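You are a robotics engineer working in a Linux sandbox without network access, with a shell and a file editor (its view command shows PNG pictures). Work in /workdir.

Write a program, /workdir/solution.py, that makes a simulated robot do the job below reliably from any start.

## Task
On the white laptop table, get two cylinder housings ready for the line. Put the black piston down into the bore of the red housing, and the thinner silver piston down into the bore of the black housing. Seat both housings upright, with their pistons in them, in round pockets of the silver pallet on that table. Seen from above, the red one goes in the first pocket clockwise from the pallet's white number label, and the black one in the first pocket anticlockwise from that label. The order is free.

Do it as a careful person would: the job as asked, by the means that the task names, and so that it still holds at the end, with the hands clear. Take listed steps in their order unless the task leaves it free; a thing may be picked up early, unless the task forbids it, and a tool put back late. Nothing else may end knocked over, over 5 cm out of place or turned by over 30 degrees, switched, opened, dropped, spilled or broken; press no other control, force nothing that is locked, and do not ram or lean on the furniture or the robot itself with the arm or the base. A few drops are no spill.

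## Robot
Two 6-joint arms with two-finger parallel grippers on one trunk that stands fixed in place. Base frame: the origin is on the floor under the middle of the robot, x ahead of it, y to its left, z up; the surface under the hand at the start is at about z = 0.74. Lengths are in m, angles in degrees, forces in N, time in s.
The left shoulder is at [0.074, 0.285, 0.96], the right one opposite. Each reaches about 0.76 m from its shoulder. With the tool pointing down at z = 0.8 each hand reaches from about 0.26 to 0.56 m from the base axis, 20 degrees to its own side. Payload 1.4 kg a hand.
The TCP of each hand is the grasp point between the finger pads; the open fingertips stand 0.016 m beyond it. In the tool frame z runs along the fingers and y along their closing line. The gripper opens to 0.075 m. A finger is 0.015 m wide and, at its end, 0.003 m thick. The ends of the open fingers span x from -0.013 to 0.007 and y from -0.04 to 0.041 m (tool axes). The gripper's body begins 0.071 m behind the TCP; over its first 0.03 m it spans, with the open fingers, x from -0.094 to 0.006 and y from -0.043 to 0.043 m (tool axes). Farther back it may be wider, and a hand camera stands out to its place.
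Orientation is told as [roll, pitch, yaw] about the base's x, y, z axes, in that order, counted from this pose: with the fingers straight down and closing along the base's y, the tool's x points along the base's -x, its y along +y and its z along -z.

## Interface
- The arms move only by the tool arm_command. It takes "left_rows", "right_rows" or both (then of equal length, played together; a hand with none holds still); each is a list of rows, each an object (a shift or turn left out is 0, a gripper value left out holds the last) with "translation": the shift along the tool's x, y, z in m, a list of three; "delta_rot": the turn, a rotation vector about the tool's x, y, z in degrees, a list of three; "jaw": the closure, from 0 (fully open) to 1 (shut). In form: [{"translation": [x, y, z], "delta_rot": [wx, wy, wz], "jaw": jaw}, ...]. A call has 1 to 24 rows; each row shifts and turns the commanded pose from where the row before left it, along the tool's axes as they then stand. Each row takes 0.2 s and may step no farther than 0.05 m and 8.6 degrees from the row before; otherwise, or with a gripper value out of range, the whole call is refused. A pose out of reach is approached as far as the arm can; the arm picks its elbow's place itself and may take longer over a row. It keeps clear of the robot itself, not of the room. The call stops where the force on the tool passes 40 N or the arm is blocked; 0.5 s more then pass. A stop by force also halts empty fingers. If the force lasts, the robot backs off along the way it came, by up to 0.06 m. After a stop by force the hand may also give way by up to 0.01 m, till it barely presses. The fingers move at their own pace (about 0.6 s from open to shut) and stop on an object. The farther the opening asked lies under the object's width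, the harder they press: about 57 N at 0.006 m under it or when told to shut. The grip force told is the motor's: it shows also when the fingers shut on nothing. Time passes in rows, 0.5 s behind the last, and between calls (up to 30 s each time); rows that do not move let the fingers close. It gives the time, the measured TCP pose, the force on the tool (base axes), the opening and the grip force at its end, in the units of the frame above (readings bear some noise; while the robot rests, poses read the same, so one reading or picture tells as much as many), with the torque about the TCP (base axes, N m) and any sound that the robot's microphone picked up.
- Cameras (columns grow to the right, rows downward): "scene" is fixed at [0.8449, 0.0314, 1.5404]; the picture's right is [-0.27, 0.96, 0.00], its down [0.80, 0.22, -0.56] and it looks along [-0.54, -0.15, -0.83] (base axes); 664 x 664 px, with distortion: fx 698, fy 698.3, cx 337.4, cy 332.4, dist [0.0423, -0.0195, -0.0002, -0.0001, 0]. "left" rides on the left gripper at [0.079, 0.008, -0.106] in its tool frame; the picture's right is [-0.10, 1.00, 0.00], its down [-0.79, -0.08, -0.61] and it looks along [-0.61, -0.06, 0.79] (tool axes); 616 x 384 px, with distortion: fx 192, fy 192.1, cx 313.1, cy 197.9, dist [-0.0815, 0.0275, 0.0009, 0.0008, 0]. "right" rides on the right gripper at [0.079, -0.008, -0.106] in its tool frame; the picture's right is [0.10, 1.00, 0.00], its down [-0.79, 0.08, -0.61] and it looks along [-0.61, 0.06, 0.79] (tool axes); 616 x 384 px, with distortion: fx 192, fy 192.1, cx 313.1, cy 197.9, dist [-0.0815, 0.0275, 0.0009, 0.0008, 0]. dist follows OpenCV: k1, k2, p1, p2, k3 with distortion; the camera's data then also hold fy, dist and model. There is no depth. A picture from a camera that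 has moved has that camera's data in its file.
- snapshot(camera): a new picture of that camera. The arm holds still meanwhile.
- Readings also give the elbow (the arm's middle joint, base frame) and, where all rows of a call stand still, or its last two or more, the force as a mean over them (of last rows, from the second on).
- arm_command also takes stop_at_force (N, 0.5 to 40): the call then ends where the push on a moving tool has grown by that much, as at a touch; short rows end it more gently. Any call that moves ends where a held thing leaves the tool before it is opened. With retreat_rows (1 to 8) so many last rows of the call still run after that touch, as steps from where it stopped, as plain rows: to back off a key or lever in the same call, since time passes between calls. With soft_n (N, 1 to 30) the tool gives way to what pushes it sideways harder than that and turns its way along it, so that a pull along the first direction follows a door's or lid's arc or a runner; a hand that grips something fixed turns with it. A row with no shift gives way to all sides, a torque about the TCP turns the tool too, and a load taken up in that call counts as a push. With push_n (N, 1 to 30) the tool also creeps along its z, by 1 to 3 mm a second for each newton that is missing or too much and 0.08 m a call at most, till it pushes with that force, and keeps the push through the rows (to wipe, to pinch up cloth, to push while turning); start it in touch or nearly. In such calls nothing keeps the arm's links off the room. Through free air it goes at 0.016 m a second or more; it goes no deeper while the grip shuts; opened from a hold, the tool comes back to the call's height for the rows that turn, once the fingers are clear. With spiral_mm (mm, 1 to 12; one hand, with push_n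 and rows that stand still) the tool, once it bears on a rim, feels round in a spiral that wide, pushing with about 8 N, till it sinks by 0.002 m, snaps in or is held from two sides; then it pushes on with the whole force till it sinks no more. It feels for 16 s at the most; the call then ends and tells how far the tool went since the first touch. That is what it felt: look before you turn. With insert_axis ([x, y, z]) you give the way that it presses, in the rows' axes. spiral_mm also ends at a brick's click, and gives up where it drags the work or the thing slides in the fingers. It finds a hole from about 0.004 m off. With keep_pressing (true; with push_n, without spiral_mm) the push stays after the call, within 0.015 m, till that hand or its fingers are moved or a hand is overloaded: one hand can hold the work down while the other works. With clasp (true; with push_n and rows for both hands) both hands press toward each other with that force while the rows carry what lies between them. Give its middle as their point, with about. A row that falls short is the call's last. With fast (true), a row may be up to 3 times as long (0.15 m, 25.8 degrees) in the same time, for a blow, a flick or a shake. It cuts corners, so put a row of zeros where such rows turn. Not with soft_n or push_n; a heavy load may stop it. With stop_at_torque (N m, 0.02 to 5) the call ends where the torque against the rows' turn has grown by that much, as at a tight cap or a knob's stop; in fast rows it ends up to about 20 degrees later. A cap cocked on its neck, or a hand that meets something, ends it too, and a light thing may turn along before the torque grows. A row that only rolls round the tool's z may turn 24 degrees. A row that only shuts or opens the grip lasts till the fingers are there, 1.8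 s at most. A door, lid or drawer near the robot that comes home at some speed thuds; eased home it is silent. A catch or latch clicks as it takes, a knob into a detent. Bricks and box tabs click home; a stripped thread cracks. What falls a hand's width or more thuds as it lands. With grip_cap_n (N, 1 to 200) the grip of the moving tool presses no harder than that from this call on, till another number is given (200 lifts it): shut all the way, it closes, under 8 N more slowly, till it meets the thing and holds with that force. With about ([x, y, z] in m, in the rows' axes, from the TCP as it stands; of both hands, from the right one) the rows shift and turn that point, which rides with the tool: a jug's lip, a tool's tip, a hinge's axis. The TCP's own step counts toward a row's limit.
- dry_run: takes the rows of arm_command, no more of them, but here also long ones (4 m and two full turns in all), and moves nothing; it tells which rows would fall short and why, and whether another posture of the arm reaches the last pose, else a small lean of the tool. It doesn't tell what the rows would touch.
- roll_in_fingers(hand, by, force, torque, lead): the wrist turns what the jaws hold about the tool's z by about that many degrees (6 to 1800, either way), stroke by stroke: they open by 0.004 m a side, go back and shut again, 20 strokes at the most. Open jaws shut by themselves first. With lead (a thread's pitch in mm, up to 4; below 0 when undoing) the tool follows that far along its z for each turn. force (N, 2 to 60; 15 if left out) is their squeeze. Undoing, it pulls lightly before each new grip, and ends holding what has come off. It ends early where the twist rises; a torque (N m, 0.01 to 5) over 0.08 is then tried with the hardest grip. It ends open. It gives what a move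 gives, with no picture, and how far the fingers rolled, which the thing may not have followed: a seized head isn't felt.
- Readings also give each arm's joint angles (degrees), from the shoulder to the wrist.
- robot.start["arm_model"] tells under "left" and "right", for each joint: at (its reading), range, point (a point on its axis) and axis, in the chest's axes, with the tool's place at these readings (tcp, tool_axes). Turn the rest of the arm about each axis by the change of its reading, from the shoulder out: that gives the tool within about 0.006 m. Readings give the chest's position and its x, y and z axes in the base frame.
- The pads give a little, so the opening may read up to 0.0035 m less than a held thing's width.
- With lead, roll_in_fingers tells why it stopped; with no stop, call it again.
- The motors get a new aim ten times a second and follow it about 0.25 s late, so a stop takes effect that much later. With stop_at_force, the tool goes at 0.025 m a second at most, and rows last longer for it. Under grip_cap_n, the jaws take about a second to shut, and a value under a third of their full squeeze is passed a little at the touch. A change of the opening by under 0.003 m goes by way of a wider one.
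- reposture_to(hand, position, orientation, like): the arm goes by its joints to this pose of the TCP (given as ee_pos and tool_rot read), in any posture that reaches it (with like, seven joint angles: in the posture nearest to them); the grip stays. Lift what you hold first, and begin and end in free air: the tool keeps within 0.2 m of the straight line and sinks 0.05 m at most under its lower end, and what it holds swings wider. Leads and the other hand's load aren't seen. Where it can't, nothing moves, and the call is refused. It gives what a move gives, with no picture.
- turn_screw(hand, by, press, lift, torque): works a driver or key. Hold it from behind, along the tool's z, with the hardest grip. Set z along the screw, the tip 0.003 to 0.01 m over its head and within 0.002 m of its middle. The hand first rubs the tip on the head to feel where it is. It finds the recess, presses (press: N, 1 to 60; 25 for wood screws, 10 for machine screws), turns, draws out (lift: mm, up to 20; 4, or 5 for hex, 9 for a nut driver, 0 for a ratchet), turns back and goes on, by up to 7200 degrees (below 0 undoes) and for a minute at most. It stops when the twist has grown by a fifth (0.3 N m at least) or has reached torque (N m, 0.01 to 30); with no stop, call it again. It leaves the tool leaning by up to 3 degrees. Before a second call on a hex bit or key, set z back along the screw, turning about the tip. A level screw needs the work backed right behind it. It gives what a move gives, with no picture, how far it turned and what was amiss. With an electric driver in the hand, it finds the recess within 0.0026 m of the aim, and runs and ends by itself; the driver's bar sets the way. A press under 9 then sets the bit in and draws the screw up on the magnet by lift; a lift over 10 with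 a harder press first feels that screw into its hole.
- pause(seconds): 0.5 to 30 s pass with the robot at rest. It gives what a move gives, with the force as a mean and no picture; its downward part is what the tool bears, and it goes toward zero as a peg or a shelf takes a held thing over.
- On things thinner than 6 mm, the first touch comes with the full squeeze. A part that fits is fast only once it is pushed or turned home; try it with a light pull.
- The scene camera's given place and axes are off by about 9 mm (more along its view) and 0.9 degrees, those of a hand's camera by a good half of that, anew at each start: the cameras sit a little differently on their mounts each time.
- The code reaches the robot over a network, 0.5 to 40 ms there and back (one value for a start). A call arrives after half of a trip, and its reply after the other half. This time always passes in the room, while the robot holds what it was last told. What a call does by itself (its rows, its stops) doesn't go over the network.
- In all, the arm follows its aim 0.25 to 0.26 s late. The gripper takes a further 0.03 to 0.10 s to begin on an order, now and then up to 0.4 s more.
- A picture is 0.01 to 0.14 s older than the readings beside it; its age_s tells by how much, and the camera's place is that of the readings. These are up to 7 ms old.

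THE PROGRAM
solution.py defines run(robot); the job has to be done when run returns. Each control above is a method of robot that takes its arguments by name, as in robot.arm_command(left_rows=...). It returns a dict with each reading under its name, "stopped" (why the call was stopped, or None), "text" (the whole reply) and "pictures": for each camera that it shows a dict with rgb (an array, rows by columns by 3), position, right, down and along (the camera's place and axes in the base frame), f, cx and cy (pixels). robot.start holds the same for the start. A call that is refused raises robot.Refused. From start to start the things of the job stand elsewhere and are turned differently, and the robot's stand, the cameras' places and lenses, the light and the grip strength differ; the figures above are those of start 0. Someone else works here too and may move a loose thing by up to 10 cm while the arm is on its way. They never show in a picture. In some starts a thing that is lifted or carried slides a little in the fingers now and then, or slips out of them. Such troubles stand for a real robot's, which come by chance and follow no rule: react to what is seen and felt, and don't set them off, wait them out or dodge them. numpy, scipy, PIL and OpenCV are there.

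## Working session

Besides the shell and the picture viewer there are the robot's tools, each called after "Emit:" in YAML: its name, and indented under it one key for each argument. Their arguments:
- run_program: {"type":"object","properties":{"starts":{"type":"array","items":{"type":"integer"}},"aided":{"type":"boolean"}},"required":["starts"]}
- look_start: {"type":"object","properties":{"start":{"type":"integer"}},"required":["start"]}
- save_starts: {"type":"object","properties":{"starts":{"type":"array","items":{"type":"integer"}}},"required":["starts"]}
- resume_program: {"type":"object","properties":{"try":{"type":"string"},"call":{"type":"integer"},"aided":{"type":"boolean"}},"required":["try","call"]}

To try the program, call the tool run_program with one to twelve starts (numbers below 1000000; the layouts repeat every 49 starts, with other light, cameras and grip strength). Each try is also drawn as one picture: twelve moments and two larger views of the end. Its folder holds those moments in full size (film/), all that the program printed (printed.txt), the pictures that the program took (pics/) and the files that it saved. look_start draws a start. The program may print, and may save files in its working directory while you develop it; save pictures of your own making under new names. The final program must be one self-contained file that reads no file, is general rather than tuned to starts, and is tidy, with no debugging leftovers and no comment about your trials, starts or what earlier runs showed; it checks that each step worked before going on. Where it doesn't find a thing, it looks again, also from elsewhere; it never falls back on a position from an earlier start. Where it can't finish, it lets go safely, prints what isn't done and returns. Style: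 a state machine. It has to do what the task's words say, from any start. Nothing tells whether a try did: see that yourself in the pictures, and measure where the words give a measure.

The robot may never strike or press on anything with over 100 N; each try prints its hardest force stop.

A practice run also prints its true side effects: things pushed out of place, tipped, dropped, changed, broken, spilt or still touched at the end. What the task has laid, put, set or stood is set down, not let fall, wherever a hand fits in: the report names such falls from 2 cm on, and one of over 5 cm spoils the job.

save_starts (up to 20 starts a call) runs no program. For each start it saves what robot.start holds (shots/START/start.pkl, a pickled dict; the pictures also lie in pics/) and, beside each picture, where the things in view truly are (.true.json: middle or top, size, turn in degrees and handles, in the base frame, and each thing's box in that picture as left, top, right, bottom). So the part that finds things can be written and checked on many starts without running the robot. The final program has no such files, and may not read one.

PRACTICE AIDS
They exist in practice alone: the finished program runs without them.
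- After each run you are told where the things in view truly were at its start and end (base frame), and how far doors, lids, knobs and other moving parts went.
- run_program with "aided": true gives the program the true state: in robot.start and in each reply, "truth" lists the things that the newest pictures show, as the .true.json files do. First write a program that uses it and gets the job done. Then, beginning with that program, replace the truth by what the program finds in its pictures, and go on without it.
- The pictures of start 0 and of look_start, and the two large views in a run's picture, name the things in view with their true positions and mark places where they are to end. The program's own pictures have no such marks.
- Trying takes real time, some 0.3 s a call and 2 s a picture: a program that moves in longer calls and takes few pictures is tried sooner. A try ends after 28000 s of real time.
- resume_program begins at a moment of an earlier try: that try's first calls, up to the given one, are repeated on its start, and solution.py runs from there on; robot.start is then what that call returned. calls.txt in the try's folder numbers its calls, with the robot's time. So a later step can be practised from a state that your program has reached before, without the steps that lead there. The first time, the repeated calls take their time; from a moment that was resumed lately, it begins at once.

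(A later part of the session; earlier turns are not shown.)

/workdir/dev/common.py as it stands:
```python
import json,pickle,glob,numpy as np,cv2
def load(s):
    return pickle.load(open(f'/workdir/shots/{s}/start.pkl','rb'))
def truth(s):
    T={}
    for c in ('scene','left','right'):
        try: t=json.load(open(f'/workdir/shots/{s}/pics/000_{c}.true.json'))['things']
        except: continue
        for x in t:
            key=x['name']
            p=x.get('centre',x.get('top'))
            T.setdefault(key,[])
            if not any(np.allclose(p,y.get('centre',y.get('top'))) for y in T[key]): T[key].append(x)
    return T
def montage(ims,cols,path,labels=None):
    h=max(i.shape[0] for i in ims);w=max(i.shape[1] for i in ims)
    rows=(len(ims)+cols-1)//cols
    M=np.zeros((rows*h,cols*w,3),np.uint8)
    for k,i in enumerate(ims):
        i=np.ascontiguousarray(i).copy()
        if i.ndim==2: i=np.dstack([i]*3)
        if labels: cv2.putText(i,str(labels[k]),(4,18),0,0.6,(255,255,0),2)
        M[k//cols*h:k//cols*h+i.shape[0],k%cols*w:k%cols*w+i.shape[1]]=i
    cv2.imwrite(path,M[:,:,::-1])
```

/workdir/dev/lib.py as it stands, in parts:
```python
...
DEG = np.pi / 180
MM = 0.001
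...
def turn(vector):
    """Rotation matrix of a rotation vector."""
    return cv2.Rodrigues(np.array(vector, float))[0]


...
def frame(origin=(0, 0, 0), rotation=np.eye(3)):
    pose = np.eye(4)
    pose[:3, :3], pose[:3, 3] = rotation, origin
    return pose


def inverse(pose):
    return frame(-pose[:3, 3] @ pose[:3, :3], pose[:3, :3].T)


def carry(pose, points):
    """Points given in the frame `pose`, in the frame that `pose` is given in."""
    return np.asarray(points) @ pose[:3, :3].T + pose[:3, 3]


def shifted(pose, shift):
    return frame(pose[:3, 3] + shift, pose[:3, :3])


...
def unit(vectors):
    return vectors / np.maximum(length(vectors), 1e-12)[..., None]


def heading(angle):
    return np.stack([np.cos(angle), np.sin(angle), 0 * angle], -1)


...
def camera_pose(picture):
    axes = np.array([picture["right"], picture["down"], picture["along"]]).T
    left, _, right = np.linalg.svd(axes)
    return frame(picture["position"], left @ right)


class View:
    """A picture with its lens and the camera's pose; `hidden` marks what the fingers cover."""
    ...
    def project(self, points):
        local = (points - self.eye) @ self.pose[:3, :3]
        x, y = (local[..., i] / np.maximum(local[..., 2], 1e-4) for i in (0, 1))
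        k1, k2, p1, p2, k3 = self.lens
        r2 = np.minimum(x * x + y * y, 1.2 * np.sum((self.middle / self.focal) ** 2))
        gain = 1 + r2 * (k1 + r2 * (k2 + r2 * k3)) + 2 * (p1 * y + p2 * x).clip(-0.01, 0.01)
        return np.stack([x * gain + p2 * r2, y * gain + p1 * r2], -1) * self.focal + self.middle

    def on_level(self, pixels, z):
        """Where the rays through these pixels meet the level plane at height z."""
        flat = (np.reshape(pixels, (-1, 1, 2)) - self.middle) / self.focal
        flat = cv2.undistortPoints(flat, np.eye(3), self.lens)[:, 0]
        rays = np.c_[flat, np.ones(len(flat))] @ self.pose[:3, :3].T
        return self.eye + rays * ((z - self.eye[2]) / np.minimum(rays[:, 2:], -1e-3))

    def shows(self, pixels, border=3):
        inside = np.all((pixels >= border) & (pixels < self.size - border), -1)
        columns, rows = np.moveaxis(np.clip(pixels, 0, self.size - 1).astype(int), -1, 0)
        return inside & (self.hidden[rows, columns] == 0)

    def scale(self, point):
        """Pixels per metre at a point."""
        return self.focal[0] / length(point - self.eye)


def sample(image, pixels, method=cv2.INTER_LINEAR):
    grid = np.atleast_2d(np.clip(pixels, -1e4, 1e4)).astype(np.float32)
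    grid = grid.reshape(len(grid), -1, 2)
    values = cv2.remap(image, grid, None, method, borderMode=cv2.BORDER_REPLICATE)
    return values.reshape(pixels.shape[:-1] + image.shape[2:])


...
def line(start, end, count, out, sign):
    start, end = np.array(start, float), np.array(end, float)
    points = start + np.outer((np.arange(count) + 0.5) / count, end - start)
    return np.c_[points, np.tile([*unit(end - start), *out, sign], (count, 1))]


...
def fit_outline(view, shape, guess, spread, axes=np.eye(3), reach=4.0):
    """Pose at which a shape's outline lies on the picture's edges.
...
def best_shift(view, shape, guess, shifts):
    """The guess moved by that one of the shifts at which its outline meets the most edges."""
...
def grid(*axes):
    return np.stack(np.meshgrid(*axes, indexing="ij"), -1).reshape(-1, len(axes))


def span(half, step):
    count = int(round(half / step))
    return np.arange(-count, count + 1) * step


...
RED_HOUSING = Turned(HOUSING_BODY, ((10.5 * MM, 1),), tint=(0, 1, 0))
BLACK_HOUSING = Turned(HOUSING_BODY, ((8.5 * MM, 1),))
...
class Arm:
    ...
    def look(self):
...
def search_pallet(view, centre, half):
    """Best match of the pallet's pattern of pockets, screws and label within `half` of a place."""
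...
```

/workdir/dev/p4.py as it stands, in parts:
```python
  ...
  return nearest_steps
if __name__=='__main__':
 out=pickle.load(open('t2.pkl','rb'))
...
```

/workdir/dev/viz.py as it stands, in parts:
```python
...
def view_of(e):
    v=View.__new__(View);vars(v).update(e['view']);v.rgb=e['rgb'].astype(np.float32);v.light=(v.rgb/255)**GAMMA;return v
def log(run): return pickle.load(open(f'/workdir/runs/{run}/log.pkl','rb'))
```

View /workdir/pics/m.png

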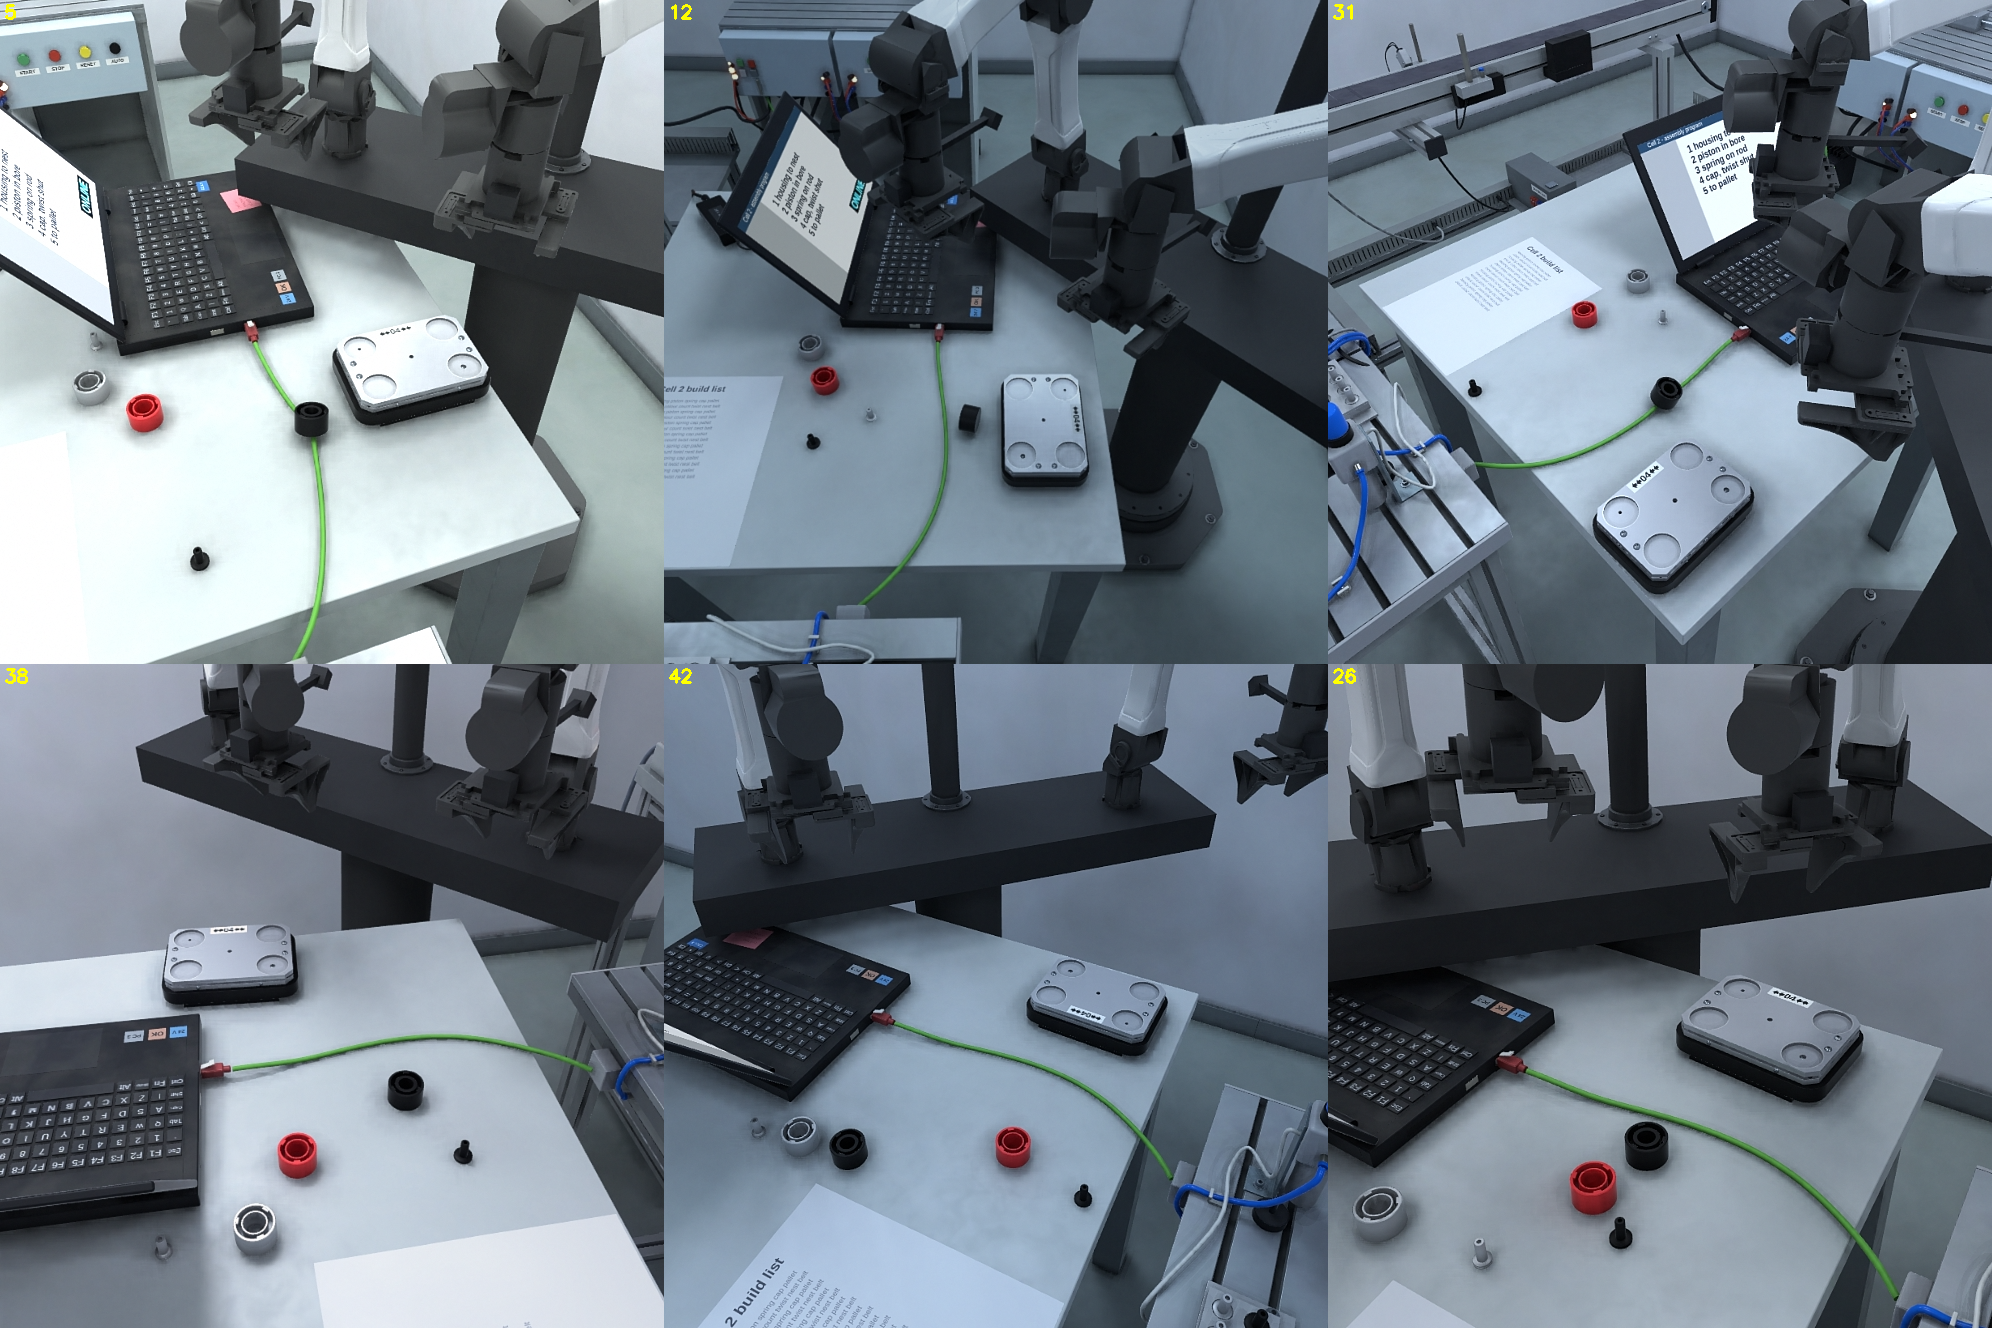

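```bash
cd /workdir/dev
cat > r1.py <<'E'
from viz import *
T=truth(0)
for k,v in T.items():
    for x in v: print(k,{a:b for a,b in x.items() if a not in('name','box')})
E
python r1.py | cut -c1-260; cat lay.py | head -20
```

```text
large piston {'centre': [0.654, -0.234, 0.752], 'size': [0.02, 0.019, 0.024], 'yaw': -20.0, 'tilt': 0, 'foot_top_z': [0.74, 0.764]}
housing red {'top': [0.497, -0.279, 0.743], 'size': [0.021, 0.021], 'yaw': -120.0}
small piston {'centre': [0.449, -0.339, 0.752], 'size': [0.016, 0.016, 0.024], 'yaw': -133.0, 'tilt': 0, 'foot_top_z': [0.74, 0.764]}
housing black {'top': [0.462, -0.214, 0.743], 'size': [0.017, 0.017], 'yaw': -99.0}
large-bore housing {'centre': [0.497, -0.279, 0.752], 'size': [0.04, 0.04, 0.025], 'yaw': -130.0, 'tilt': 0, 'foot_top_z': [0.74, 0.765]}
large-bore housing {'centre': [0.481, -0.41, 0.752], 'size': [0.04, 0.04, 0.025], 'yaw': 135.0, 'tilt': 0, 'foot_top_z': [0.74, 0.765]}
fourth pocket of pallet 04 {'top': [0.367, -0.044, 0.777], 'size': [0.042, 0.042], 'yaw': -20.0}
small-bore housing {'centre': [0.462, -0.214, 0.752], 'size': [0.04, 0.04, 0.025], 'yaw': -5.0, 'tilt': 0, 'foot_top_z': [0.74, 0.765]}
second pocket of pallet 04 {'top': [0.405, 0.061, 0.777], 'size': [0.042, 0.042], 'yaw': -20.0}
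carrier pallet {'centre': [0.354, 0.021, 0.76], 'size': [0.124, 0.177, 0.041], 'yaw': -20.0, 'tilt': 0, 'foot_top_z': [0.74, 0.781]}
network plug tab {'centre': [0.308, -0.285, 0.765], 'handles': [[0.311, -0.283, 0.768]], 'moves': 'turns', 'axis': [-0.68, 0.73, 0.0], 'pivot': [0.301, -0.292, 0.761], 'now': -0.0, 'shut_open': [0.0, 18.0]}
network plug {'centre': [0.309, -0.285, 0.754], 'size': [0.046, 0.014, 0.012], 'yaw': -137.0, 'tilt': 0, 'foot_top_z': [0.748, 0.76]}
laptop {'centre': [0.192, -0.448, 0.752], 'size': [0.37, 0.262, 0.024], 'yaw': -137.0, 'tilt': 0, 'foot_top_z': [0.74, 0.764]}
network lead {'centre': [0.479, -0.116, 0.745], 'corners': [[0.327, -0.268, 0.754], [0.668, -0.03, 0.75], [0.668, -0.03, 0.75], [0.327, -0.268, 0.754]], 'top_z': 0.754}
laptop lid {'centre': [0.323, -0.588, 0.869], 'handles': [[0.37, -0.639, 0.968]], 'moves': 'turns', 'axis': [0.73, 0.68, 0.0], 'pivot': [0.273, -0.535, 0.769], 'now': 125.1, 'shut_open': [0.0, 135.0]}
from common import *
np.set_printoptions(precision=3,suppress=True)
def C(x): return np.array(x.get('centre',x.get('top')))
pk=[]
names=set()
for s in range(49):
    T=truth(s); names|=set(T)
    if 'laptop lid' not in T: print(s,'no lid');continue
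    lid=T['laptop lid'][0]; a=np.array(lid['axis'])[:2]; a/=np.linalg.norm(a); n=np.array([a[1],-a[0]]); e=np.array(lid['pivot'])[:2]+0.185*a
    o=[]
    for nm in ('small piston','small-bore housing','large-bore housing','large piston'):
        d=C(T[nm][0])[:2]-e; o.append('%4.0f,%4.0f'%(d@a*1000,d@n*1000))
    P=[C(T[nm][0])[:2] for nm in ('small piston','small-bore housing','large-bore housing','large piston')]+[C(x)[:2] for x in T['large-bore housing'][1:]]
    D=np.linalg.norm(np.array(P)[:,None]-np.array(P)[None],axis=2)+np.eye(len(P))
    print(s,'lid',lid['now'],'end',e,'|'.join(o),'near',(D.min(1)*1000).astype(int)[:4])
    if 'carrier pallet' in T:
        p=T['carrier pallet'][0];y=np.radians(p['yaw']);R=np.array([[np.cos(y),np.sin(y)],[-np.sin(y),np.cos(y)]])
        pk.append(np.r_[R@(C(T['second pocket of pallet 04'][0])-C(p))[:2],R@(C(T['fourth pocket of pallet 04'][0])-C(p))[:2]])
print(np.mean(pk,0)*1000,np.std(pk,0)*1000,names)
```

```bash
cd /workdir/dev; cat > r2.py <<'E'
from viz import *
def room(T):
    lid=T['laptop lid'][0];a=np.array(lid['axis']);a[2]=0;a=unit(a)
    yaw=(T['laptop'][0]['yaw']+180)*DEG if 'laptop' in T else np.arctan2(a[1],a[0])
    R=turn(yaw*Z);return frame(np.r_[lid['pivot'][:2],0]+.185*R[:,0],R)
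if __name__=='__main__':
  acc=[];th={}
  for s in range(60):
    T=truth(s)
    if 'laptop lid' not in T: print('no lid',s);continue
    Rm=room(T);p=load(s)['pictures']['scene'];v=View(p,camera_pose(p))
    t=T['carrier pallet'][0];P=frame([*t['centre'][:2],.781],turn(t['yaw']*DEG*Z))
    f=search_pallet(v,P[:3,3],.04);v.pose=shifted(v.pose,P[:3,3]-f.pose[:3,3])
    xs=np.arange(-.45,.75,.002);ys=np.arange(.55,-.6,-.002)
    pl=carry(Rm,np.stack(np.broadcast_arrays(xs,ys[:,None],.74),-1));px=v.project(pl)
    im=sample(v.rgb,px);im[~v.shows(px)]=np.nan;acc.append(im/np.nanmedian(im[250:350,250:350])*170)
    for k,x in T.items():
        for y in x: th.setdefault(k,[]).append(carry(inverse(Rm),y.get('centre',y.get('top'))))
    th.setdefault('robot',[]).append(carry(inverse(Rm),[0,0,0]))
  M=np.nan_to_num(np.nanmedian(acc,0)).clip(0,255).astype(np.uint8);M=cv2.resize(M,None,fx=2,fy=2)
  for k in range(-4,8): cv2.line(M,(450+k*100,0),(450+k*100,15),(255,255,0));cv2.putText(M,str(k*100),(450+k*100,28),0,.4,(255,255,0))
  for k in range(-5,6): cv2.line(M,(0,550-k*100),(15,550-k*100),(255,255,0));cv2.putText(M,str(k*100),(18,550-k*100),0,.4,(255,255,0))
  cv2.imwrite('/workdir/pics/m.png',M[:,:,::-1])
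  for k,x in th.items(): x=np.array(x)*1000;print(k,len(x),x.min(0).round(),x.max(0).round())
E
python r2.py 2>&1 | grep -v Warn
```

```text
Traceback (most recent call last):
  File "/workdir/dev/r2.py", line 12, in <module>
    t=T['carrier pallet'][0];P=frame([*t['centre'][:2],.781],turn(t['yaw']*DEG*Z))
      ~^^^^^^^^^^^^^^^^^^
KeyError: 'carrier pallet'
```

View /workdir/pics/m.png

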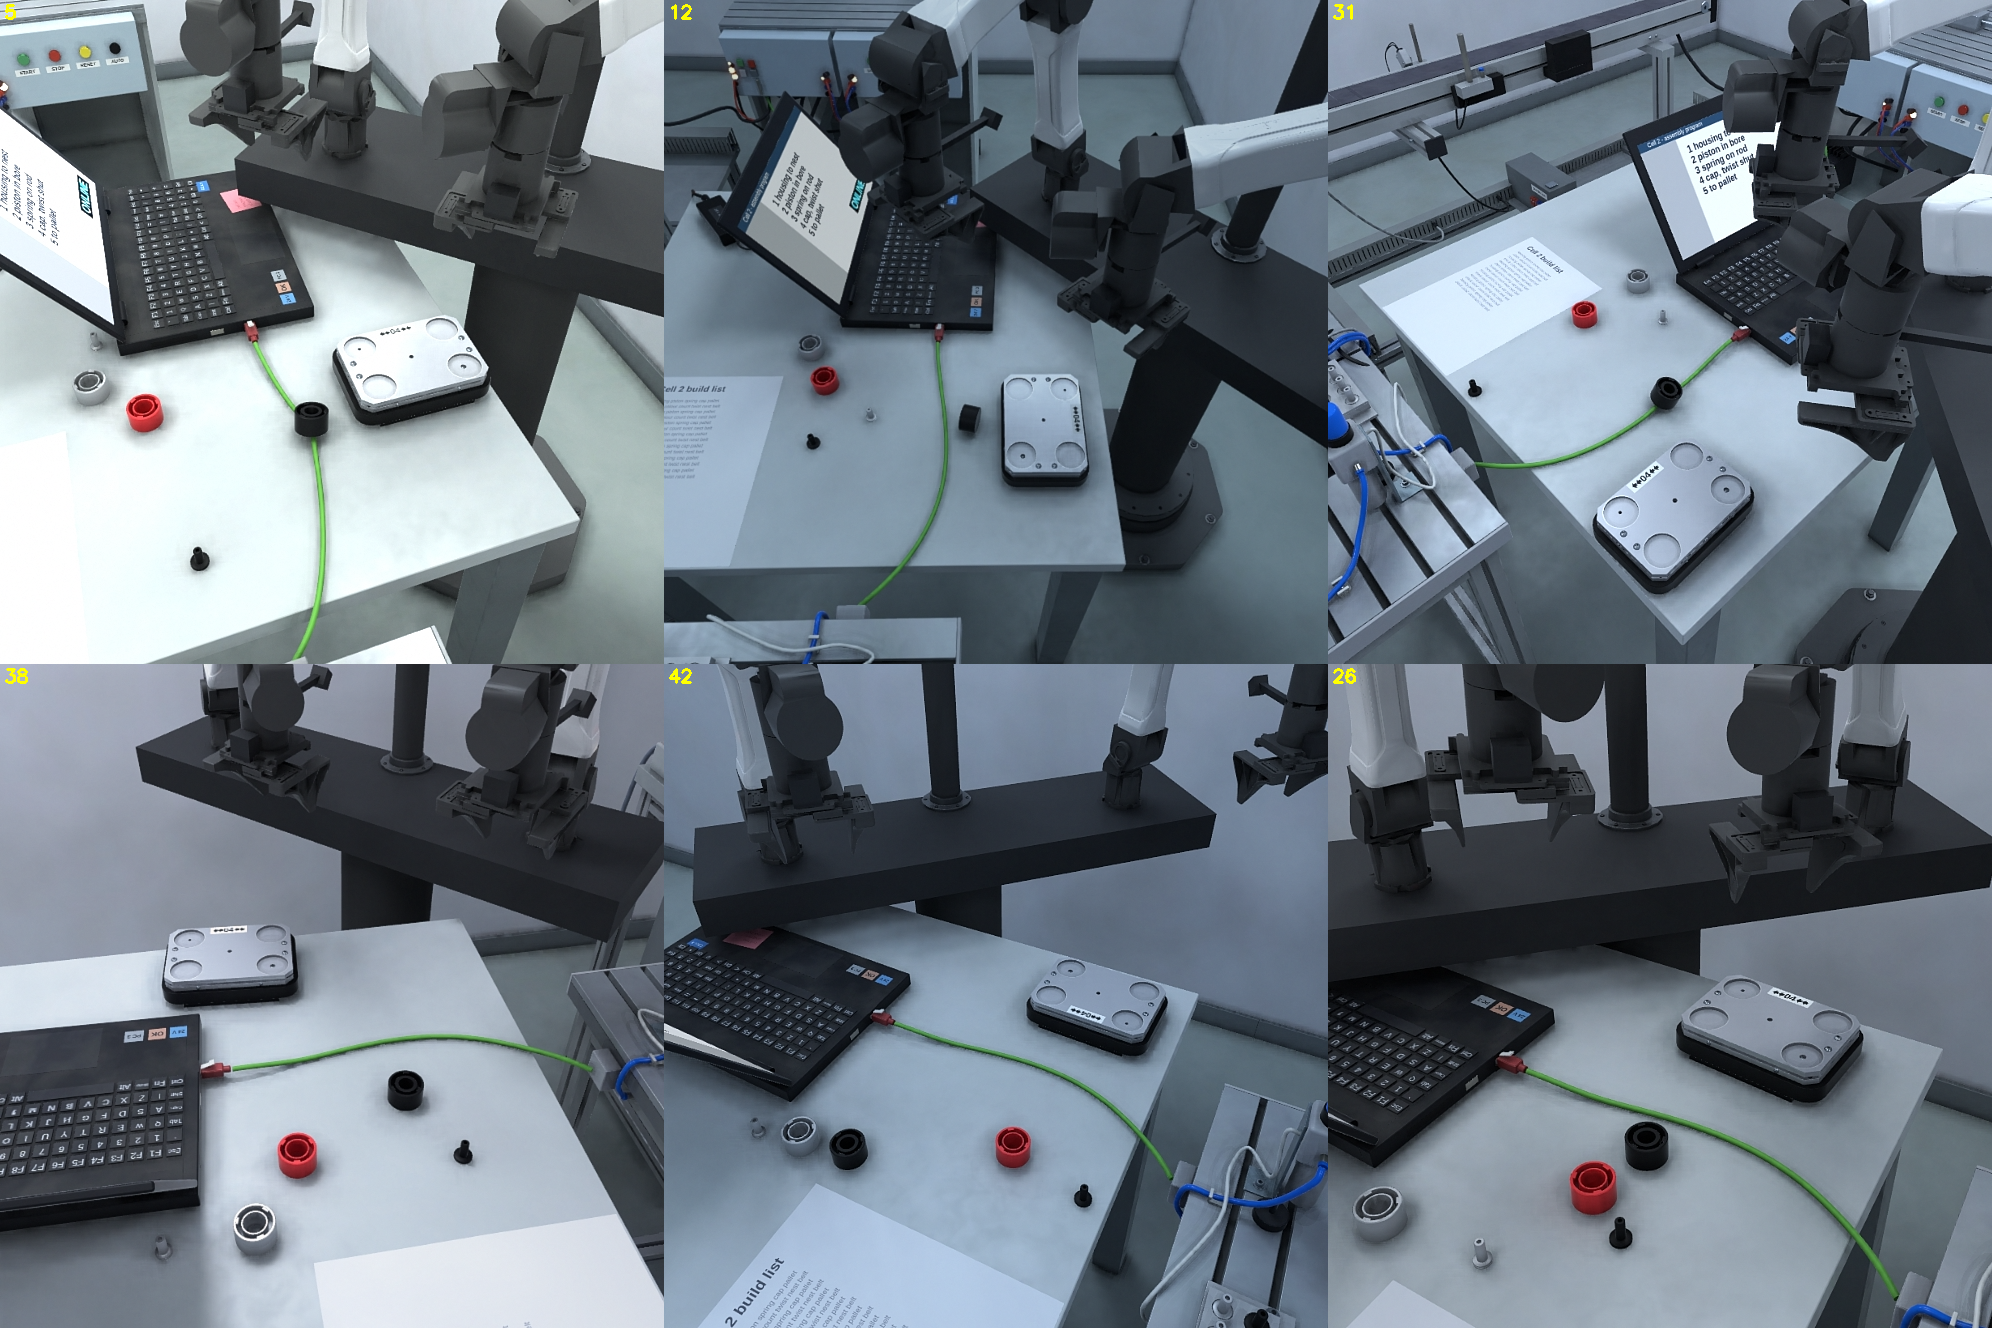

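```bash
cd /workdir/dev; sed -i "s/if 'laptop lid' not in T: print('no lid',s);continue/if 'laptop lid' not in T or 'carrier pallet' not in T: print('no lid or pallet',s,'laptop lid' in T);continue/" r2.py; python r2.py 2>&1 | grep -v Warn
```

```text
  M=np.nan_to_num(np.nanmedian(acc,0)).clip(0,255).astype(np.uint8);M=cv2.resize(M,None,fx=2,fy=2)
no lid or pallet 6 True
no lid or pallet 22 True
no lid or pallet 33 True
no lid or pallet 38 False
large piston 56 [114. -69. 752.] [389.  72. 752.]
housing red 56 [ 95. -54. 743.] [299.  67. 743.]
small piston 56 [ -31. -109.  752.] [180.  68. 752.]
housing black 56 [ 60. -52. 743.] [216. 291. 760.]
large-bore housing 112 [ 52. -54. 752.] [299.  67. 752.]
fourth pocket of pallet 04 56 [  8. 231. 777.] [341. 414. 777.]
small-bore housing 56 [ 60. -52. 752.] [216. 291. 764.]
second pocket of pallet 04 56 [ 60. 238. 777.] [357. 416. 777.]
carrier pallet 56 [ 66. 269. 760.] [301. 378. 760.]
network plug tab 55 [ 10. 159. 765.] [ 11. 160. 765.]
network plug 56 [ 11. 158. 754.] [ 13. 160. 754.]
laptop 56 [-186.  119.  752.] [-185.  120.  752.]
network lead 56 [248. 161. 745.] [252. 167. 746.]
laptop lid 56 [-185.  -73.  869.] [-185.  -72.  869.]
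robot 56 [-122.  526.    0.] [-18. 628.   0.]
emergency stop 2 [880. 755. 870.] [880. 755. 870.]
charging lead 6 [-246. -154.  745.] [-245. -153.  745.]
paper sheet 4 [ 254. -186.  740.] [ 255. -185.  740.]
charging plug 1 [-305.  -20.  752.] [-305.  -20.  752.]
air pressure knob 1 [568. 106. 943.] [568. 106. 943.]
```

View /workdir/pics/m.png

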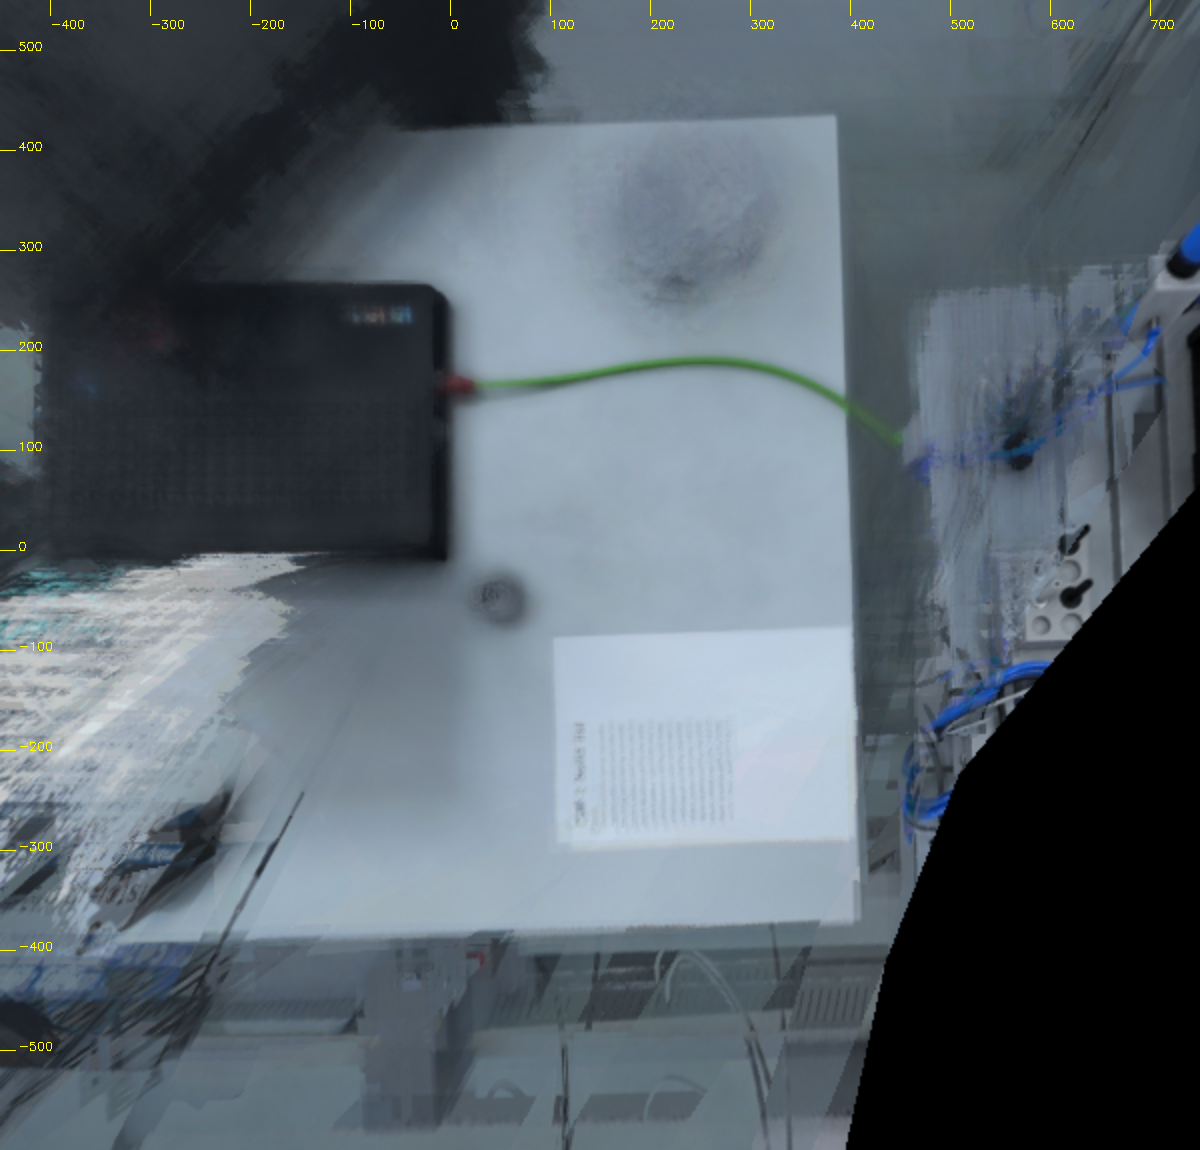

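```bash
cd /workdir/dev; cat > r3.py <<'E'
from viz import *
p=load(42)['pictures']['scene'];v=View(p,camera_pose(p))
for z in (.893,):
  print(v.on_level(np.array([[552,150],[30,164],[506,93]],float),z)*1000)
for z in (.83,.84,.85): print(z,v.on_level(np.array([[541,185],[38,267]],float),z)*1000)
p=load(38)['pictures']['scene'];v=View(p,camera_pose(p))
print(v.on_level(np.array([[137,84],[615,235]],float),.893)*1000)
from r2 import room
# lead course by green pixels
pts=[]
for s in range(60):
    T=truth(s)
    if 'laptop lid' not in T or 'carrier pallet' not in T: continue
    Rm=room(T);p=load(s)['pictures']['scene'];v=View(p,camera_pose(p))
    t=T['carrier pallet'][0];P=frame([*t['centre'][:2],.781],turn(t['yaw']*DEG*Z))
    f=search_pallet(v,P[:3,3],.04);v.pose=shifted(v.pose,P[:3,3]-f.pose[:3,3])
    l=np.log(v.rgb+10);g=l[...,1]-.5*(l[...,0]+l[...,2]);r,c=np.nonzero(g>.35)
    pts.append(carry(inverse(Rm),v.on_level(np.c_[c,r].astype(float),.746)))
pts=np.vstack(pts)*1000;pts=pts[(pts[:,1]>60)&(pts[:,1]<230)]
for x in range(40,480,30): m=np.abs(pts[:,0]-x)<4;print(x,m.sum(),np.median(pts[m,1]).round(),end=' | ')
print(truth(0)['network lead'],[ (s,truth(s)['small-bore housing'][0]) for s in (1,5,31,44,36,12,15,9)])
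E
python r3.py | cut -c1-2500
```

```text
[[ 195.01  403.62  893.  ]
 [ -18.88 -422.9   893.  ]
 [ -57.34  457.21  893.  ]]
0.83 [[ 195.14  397.2   830.  ]
 [ 188.53 -426.14  830.  ]]
0.84 [[ 211.28  385.16  840.  ]
 [ 204.79 -423.19  840.  ]]
0.85 [[ 227.42  373.12  850.  ]
 [ 221.04 -420.25  850.  ]]
[[ 178.79 -419.58  893.  ]
 [ 171.67  424.21  893.  ]]
40 1166 163.0 | 70 1219 164.0 | 100 1248 167.0 | 130 1277 171.0 | 160 1343 176.0 | 190 1339 182.0 | 220 1492 185.0 | 250 1607 187.0 | 280 1675 186.0 | 310 1759 181.0 | 340 1958 173.0 | 370 2191 159.0 | 400 2877 142.0 | 430 3192 118.0 | 460 16 111.0 | [{'name': 'network lead', 'centre': [0.479, -0.116, 0.745], 'corners': [[0.327, -0.268, 0.754], [0.668, -0.03, 0.75], [0.668, -0.03, 0.75], [0.327, -0.268, 0.754]], 'top_z': 0.754, 'box': [223, 298, 341, 589]}] [(1, {'name': 'small-bore housing', 'centre': [0.429, -0.102, 0.761], 'size': [0.04, 0.04, 0.025], 'yaw': -125.0, 'tilt': 29, 'foot_top_z': [0.737, 0.784], 'box': [311, 403, 346, 439]}), (5, {'name': 'small-bore housing', 'centre': [0.485, -0.141, 0.762], 'size': [0.04, 0.04, 0.025], 'yaw': 153.0, 'tilt': 19, 'foot_top_z': [0.741, 0.783], 'box': [294, 402, 329, 437]}), (31, {'name': 'small-bore housing', 'centre': [0.493, -0.148, 0.764], 'size': [0.04, 0.04, 0.025], 'yaw': 68.0, 'tilt': 21, 'foot_top_z': [0.744, 0.784], 'box': [322, 377, 354, 410]}), (44, {'name': 'small-bore housing', 'centre': [0.4, -0.134, 0.759], 'size': [0.04, 0.04, 0.025], 'yaw': 3.0, 'tilt': 20, 'foot_top_z': [0.739, 0.778], 'box': [303, 371, 340, 406]}), (36, {'name': 'small-bore housing', 'centre': [0.418, -0.236, 0.754], 'size': [0.04, 0.04, 0.025], 'yaw': -133.0, 'tilt': 4, 'foot_top_z': [0.74, 0.768], 'box': [281, 366, 317, 408]}), (12, {'name': 'small-bore housing', 'centre': [0.464, -0.121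, 0.76], 'size': [0.04, 0.04, 0.025], 'yaw': -149.0, 'tilt': 90, 'foot_top_z': [0.733, 0.787], 'box': [295, 404, 317, 433]}), (15, {'name': 'small-bore housing', 'centre': [0.385, -0.132, 0.76], 'size': [0.04, 0.04, 0.025], 'yaw': -53.0, 'tilt': 90, 'foot_top_z': [0.732, 0.788], 'box': [250, 342, 272, 371]}), (9, {'name': 'small-bore housing', 'centre': [0.357, -0.058, 0.752], 'size': [0.04, 0.04, 0.025], 'yaw': 82.0, 'tilt': 0, 'foot_top_z': [0.74, 0.765], 'box': [428, 386, 468, 429]})]
```

```bash
cd /workdir/dev; cat > v2.py <<'E'
from viz import *
ims=[];lab=[]
for run,ks in (('011_start2',(3,5,7,8,15,16,17,18)),('011_start35',(3,5,7,8,18,25,27,31))):
    L=[e for e in log(run) if e['k']=='look']
    for k in ks:
        v=view_of(L[k]);im=v.rgb[110:290,230:410];im=(255*(im/255)**.6).astype(np.uint8)
        ims.append(cv2.resize(im,(360,360),interpolation=cv2.INTER_CUBIC));lab.append(f"{k} {L[k]['tag']}")
montage(ims,4,'/workdir/pics/m.png',lab)
E
python v2.py
```

```text
(no output)
```

View /workdir/pics/m.png

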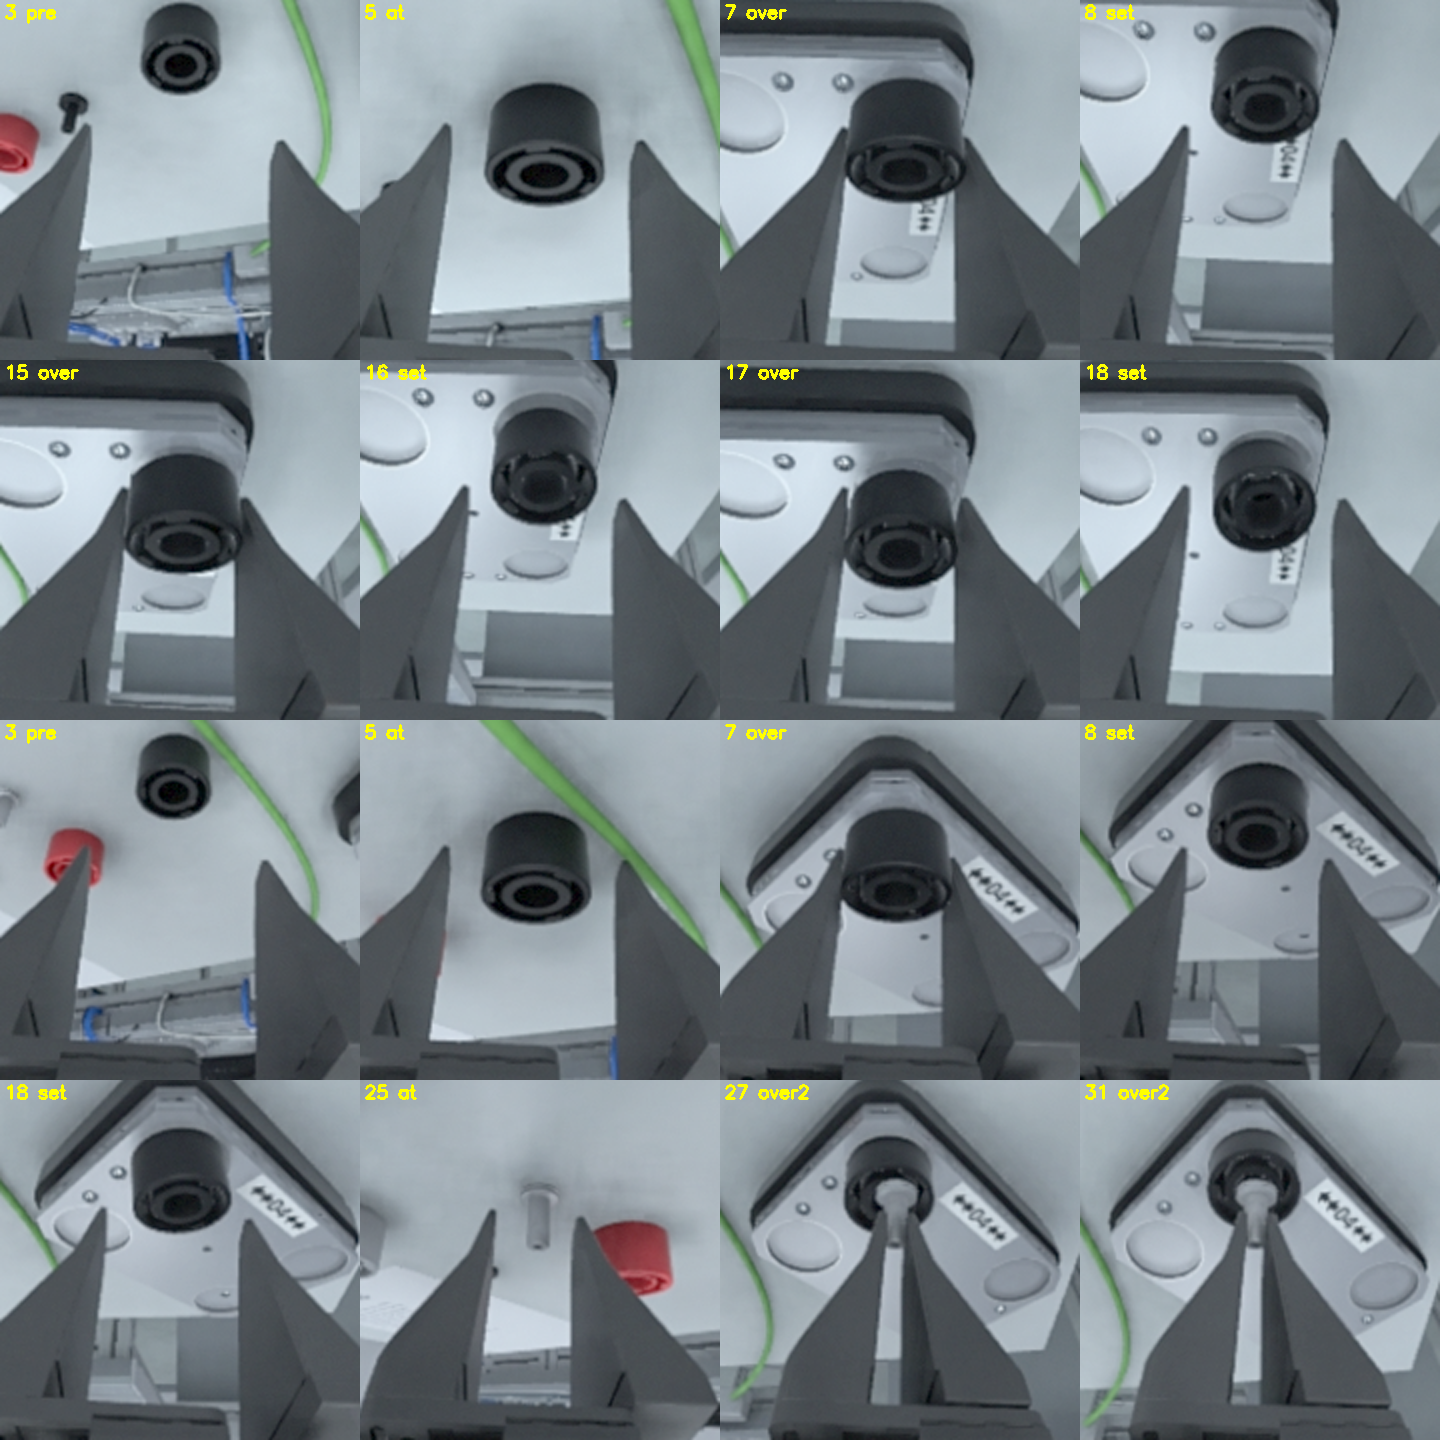

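```bash
cd /workdir/dev; cat > r4.py <<'E'
from viz import *
def prof(v,pose,ch):
    r=np.arange(2,22,.5)*MM;a=np.linspace(0,2*np.pi,72,endpoint=False)
    P=carry(pose,r[:,None,None]*heading(a)[None]+.025*Z);px=v.project(P)
    return np.median(sample(v.rgb[...,ch].copy(),px,cv2.INTER_CUBIC),1).round().astype(int)
print('r    ',np.arange(2,22,.5)[8:])
for run,k,nm,sh,ch in (('011_start2',4,'small-bore housing',BLACK_HOUSING,1),('011_start35',4,'small-bore housing',BLACK_HOUSING,1),('011_start13',3,'small-bore housing',BLACK_HOUSING,1),('011_start35',2,'housing red',RED_HOUSING,0),('011_start2',3,'housing red',RED_HOUSING,0),('011_start13',3,'housing red',RED_HOUSING,0),('011_start35',1,'housing red',RED_HOUSING,0)):
    v=view_of([e for e in log(run) if e['k']=='look'][k]);T=truth(int(run.split('start')[1]));t=T[nm][0];c=t.get('centre',t.get('top'))
    g,sc=best_shift(v,sh,frame([*c[:2],.74]),grid(span(.02,.001),span(.02,.001),[0]));f=fit_outline(v,sh,g,[.005]*3+[2*DEG]*3,reach=2.5)
    print(nm[:11],round(f.support,2),int(v.scale(f.pose[:3,3])),prof(v,f.pose,ch)[8:])
E
python r4.py
```

```text
r     [ 6.   6.5  7.   7.5  8.   8.5  9.   9.5 10.  10.5 11.  11.5 12.  12.5 13.  13.5 14.  14.5 15.  15.5 16.  16.5 17.  17.5 18.  18.5 19.  19.5 20.  20.5 21.  21.5]
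small-bore  0.72 1137 [  1   1   2   7  15  25  34  37  38  37  36  31  22  12   6   2   1   2   2   3   7  16  25  31  31  31  37  61 105 136 144 144]
small-bore  0.69 1066 [  1   1   2   5  10  17  23  26  27  26  25  22  17  10   5   2   1   1   2   3   5  12  20  23  25  25  35  56  82 108 117 122]
small-bore  0.82 867 [  1   1   2   5  11  18  24  27  28  28  27  24  19  12   7   4   3   3   4   6  10  16  21  24  26  29  48  75 107 127 139 145]
housing red 0.67 596 [ 87  87  87  88  87  88  93 100 117 141 156 154 144 124 112 105 106 108 117 130 147 148 149 159 169 170 157 148 148 148 148 148]
housing red 0.74 642 [ 82  84  87  90  93  99 106 111 118 123 126 126 126 120 113 108 105 104 105 107 111 118 126 137 147 154 157 158 159 164 167 163]
housing red 0.76 675 [ 77  78  80  81  85  90  97 104 109 115 121 127 128 124 117 109 102 100 101 105 112 120 131 139 149 159 166 169 169 172 174 173]
housing red 0.71 378 [ 98  98  99 100 103 106 109 113 117 120 122 122 124 126 127 128 128 128 128 129 131 134 136 139 143 147 150 151 153 152 150 149]
```

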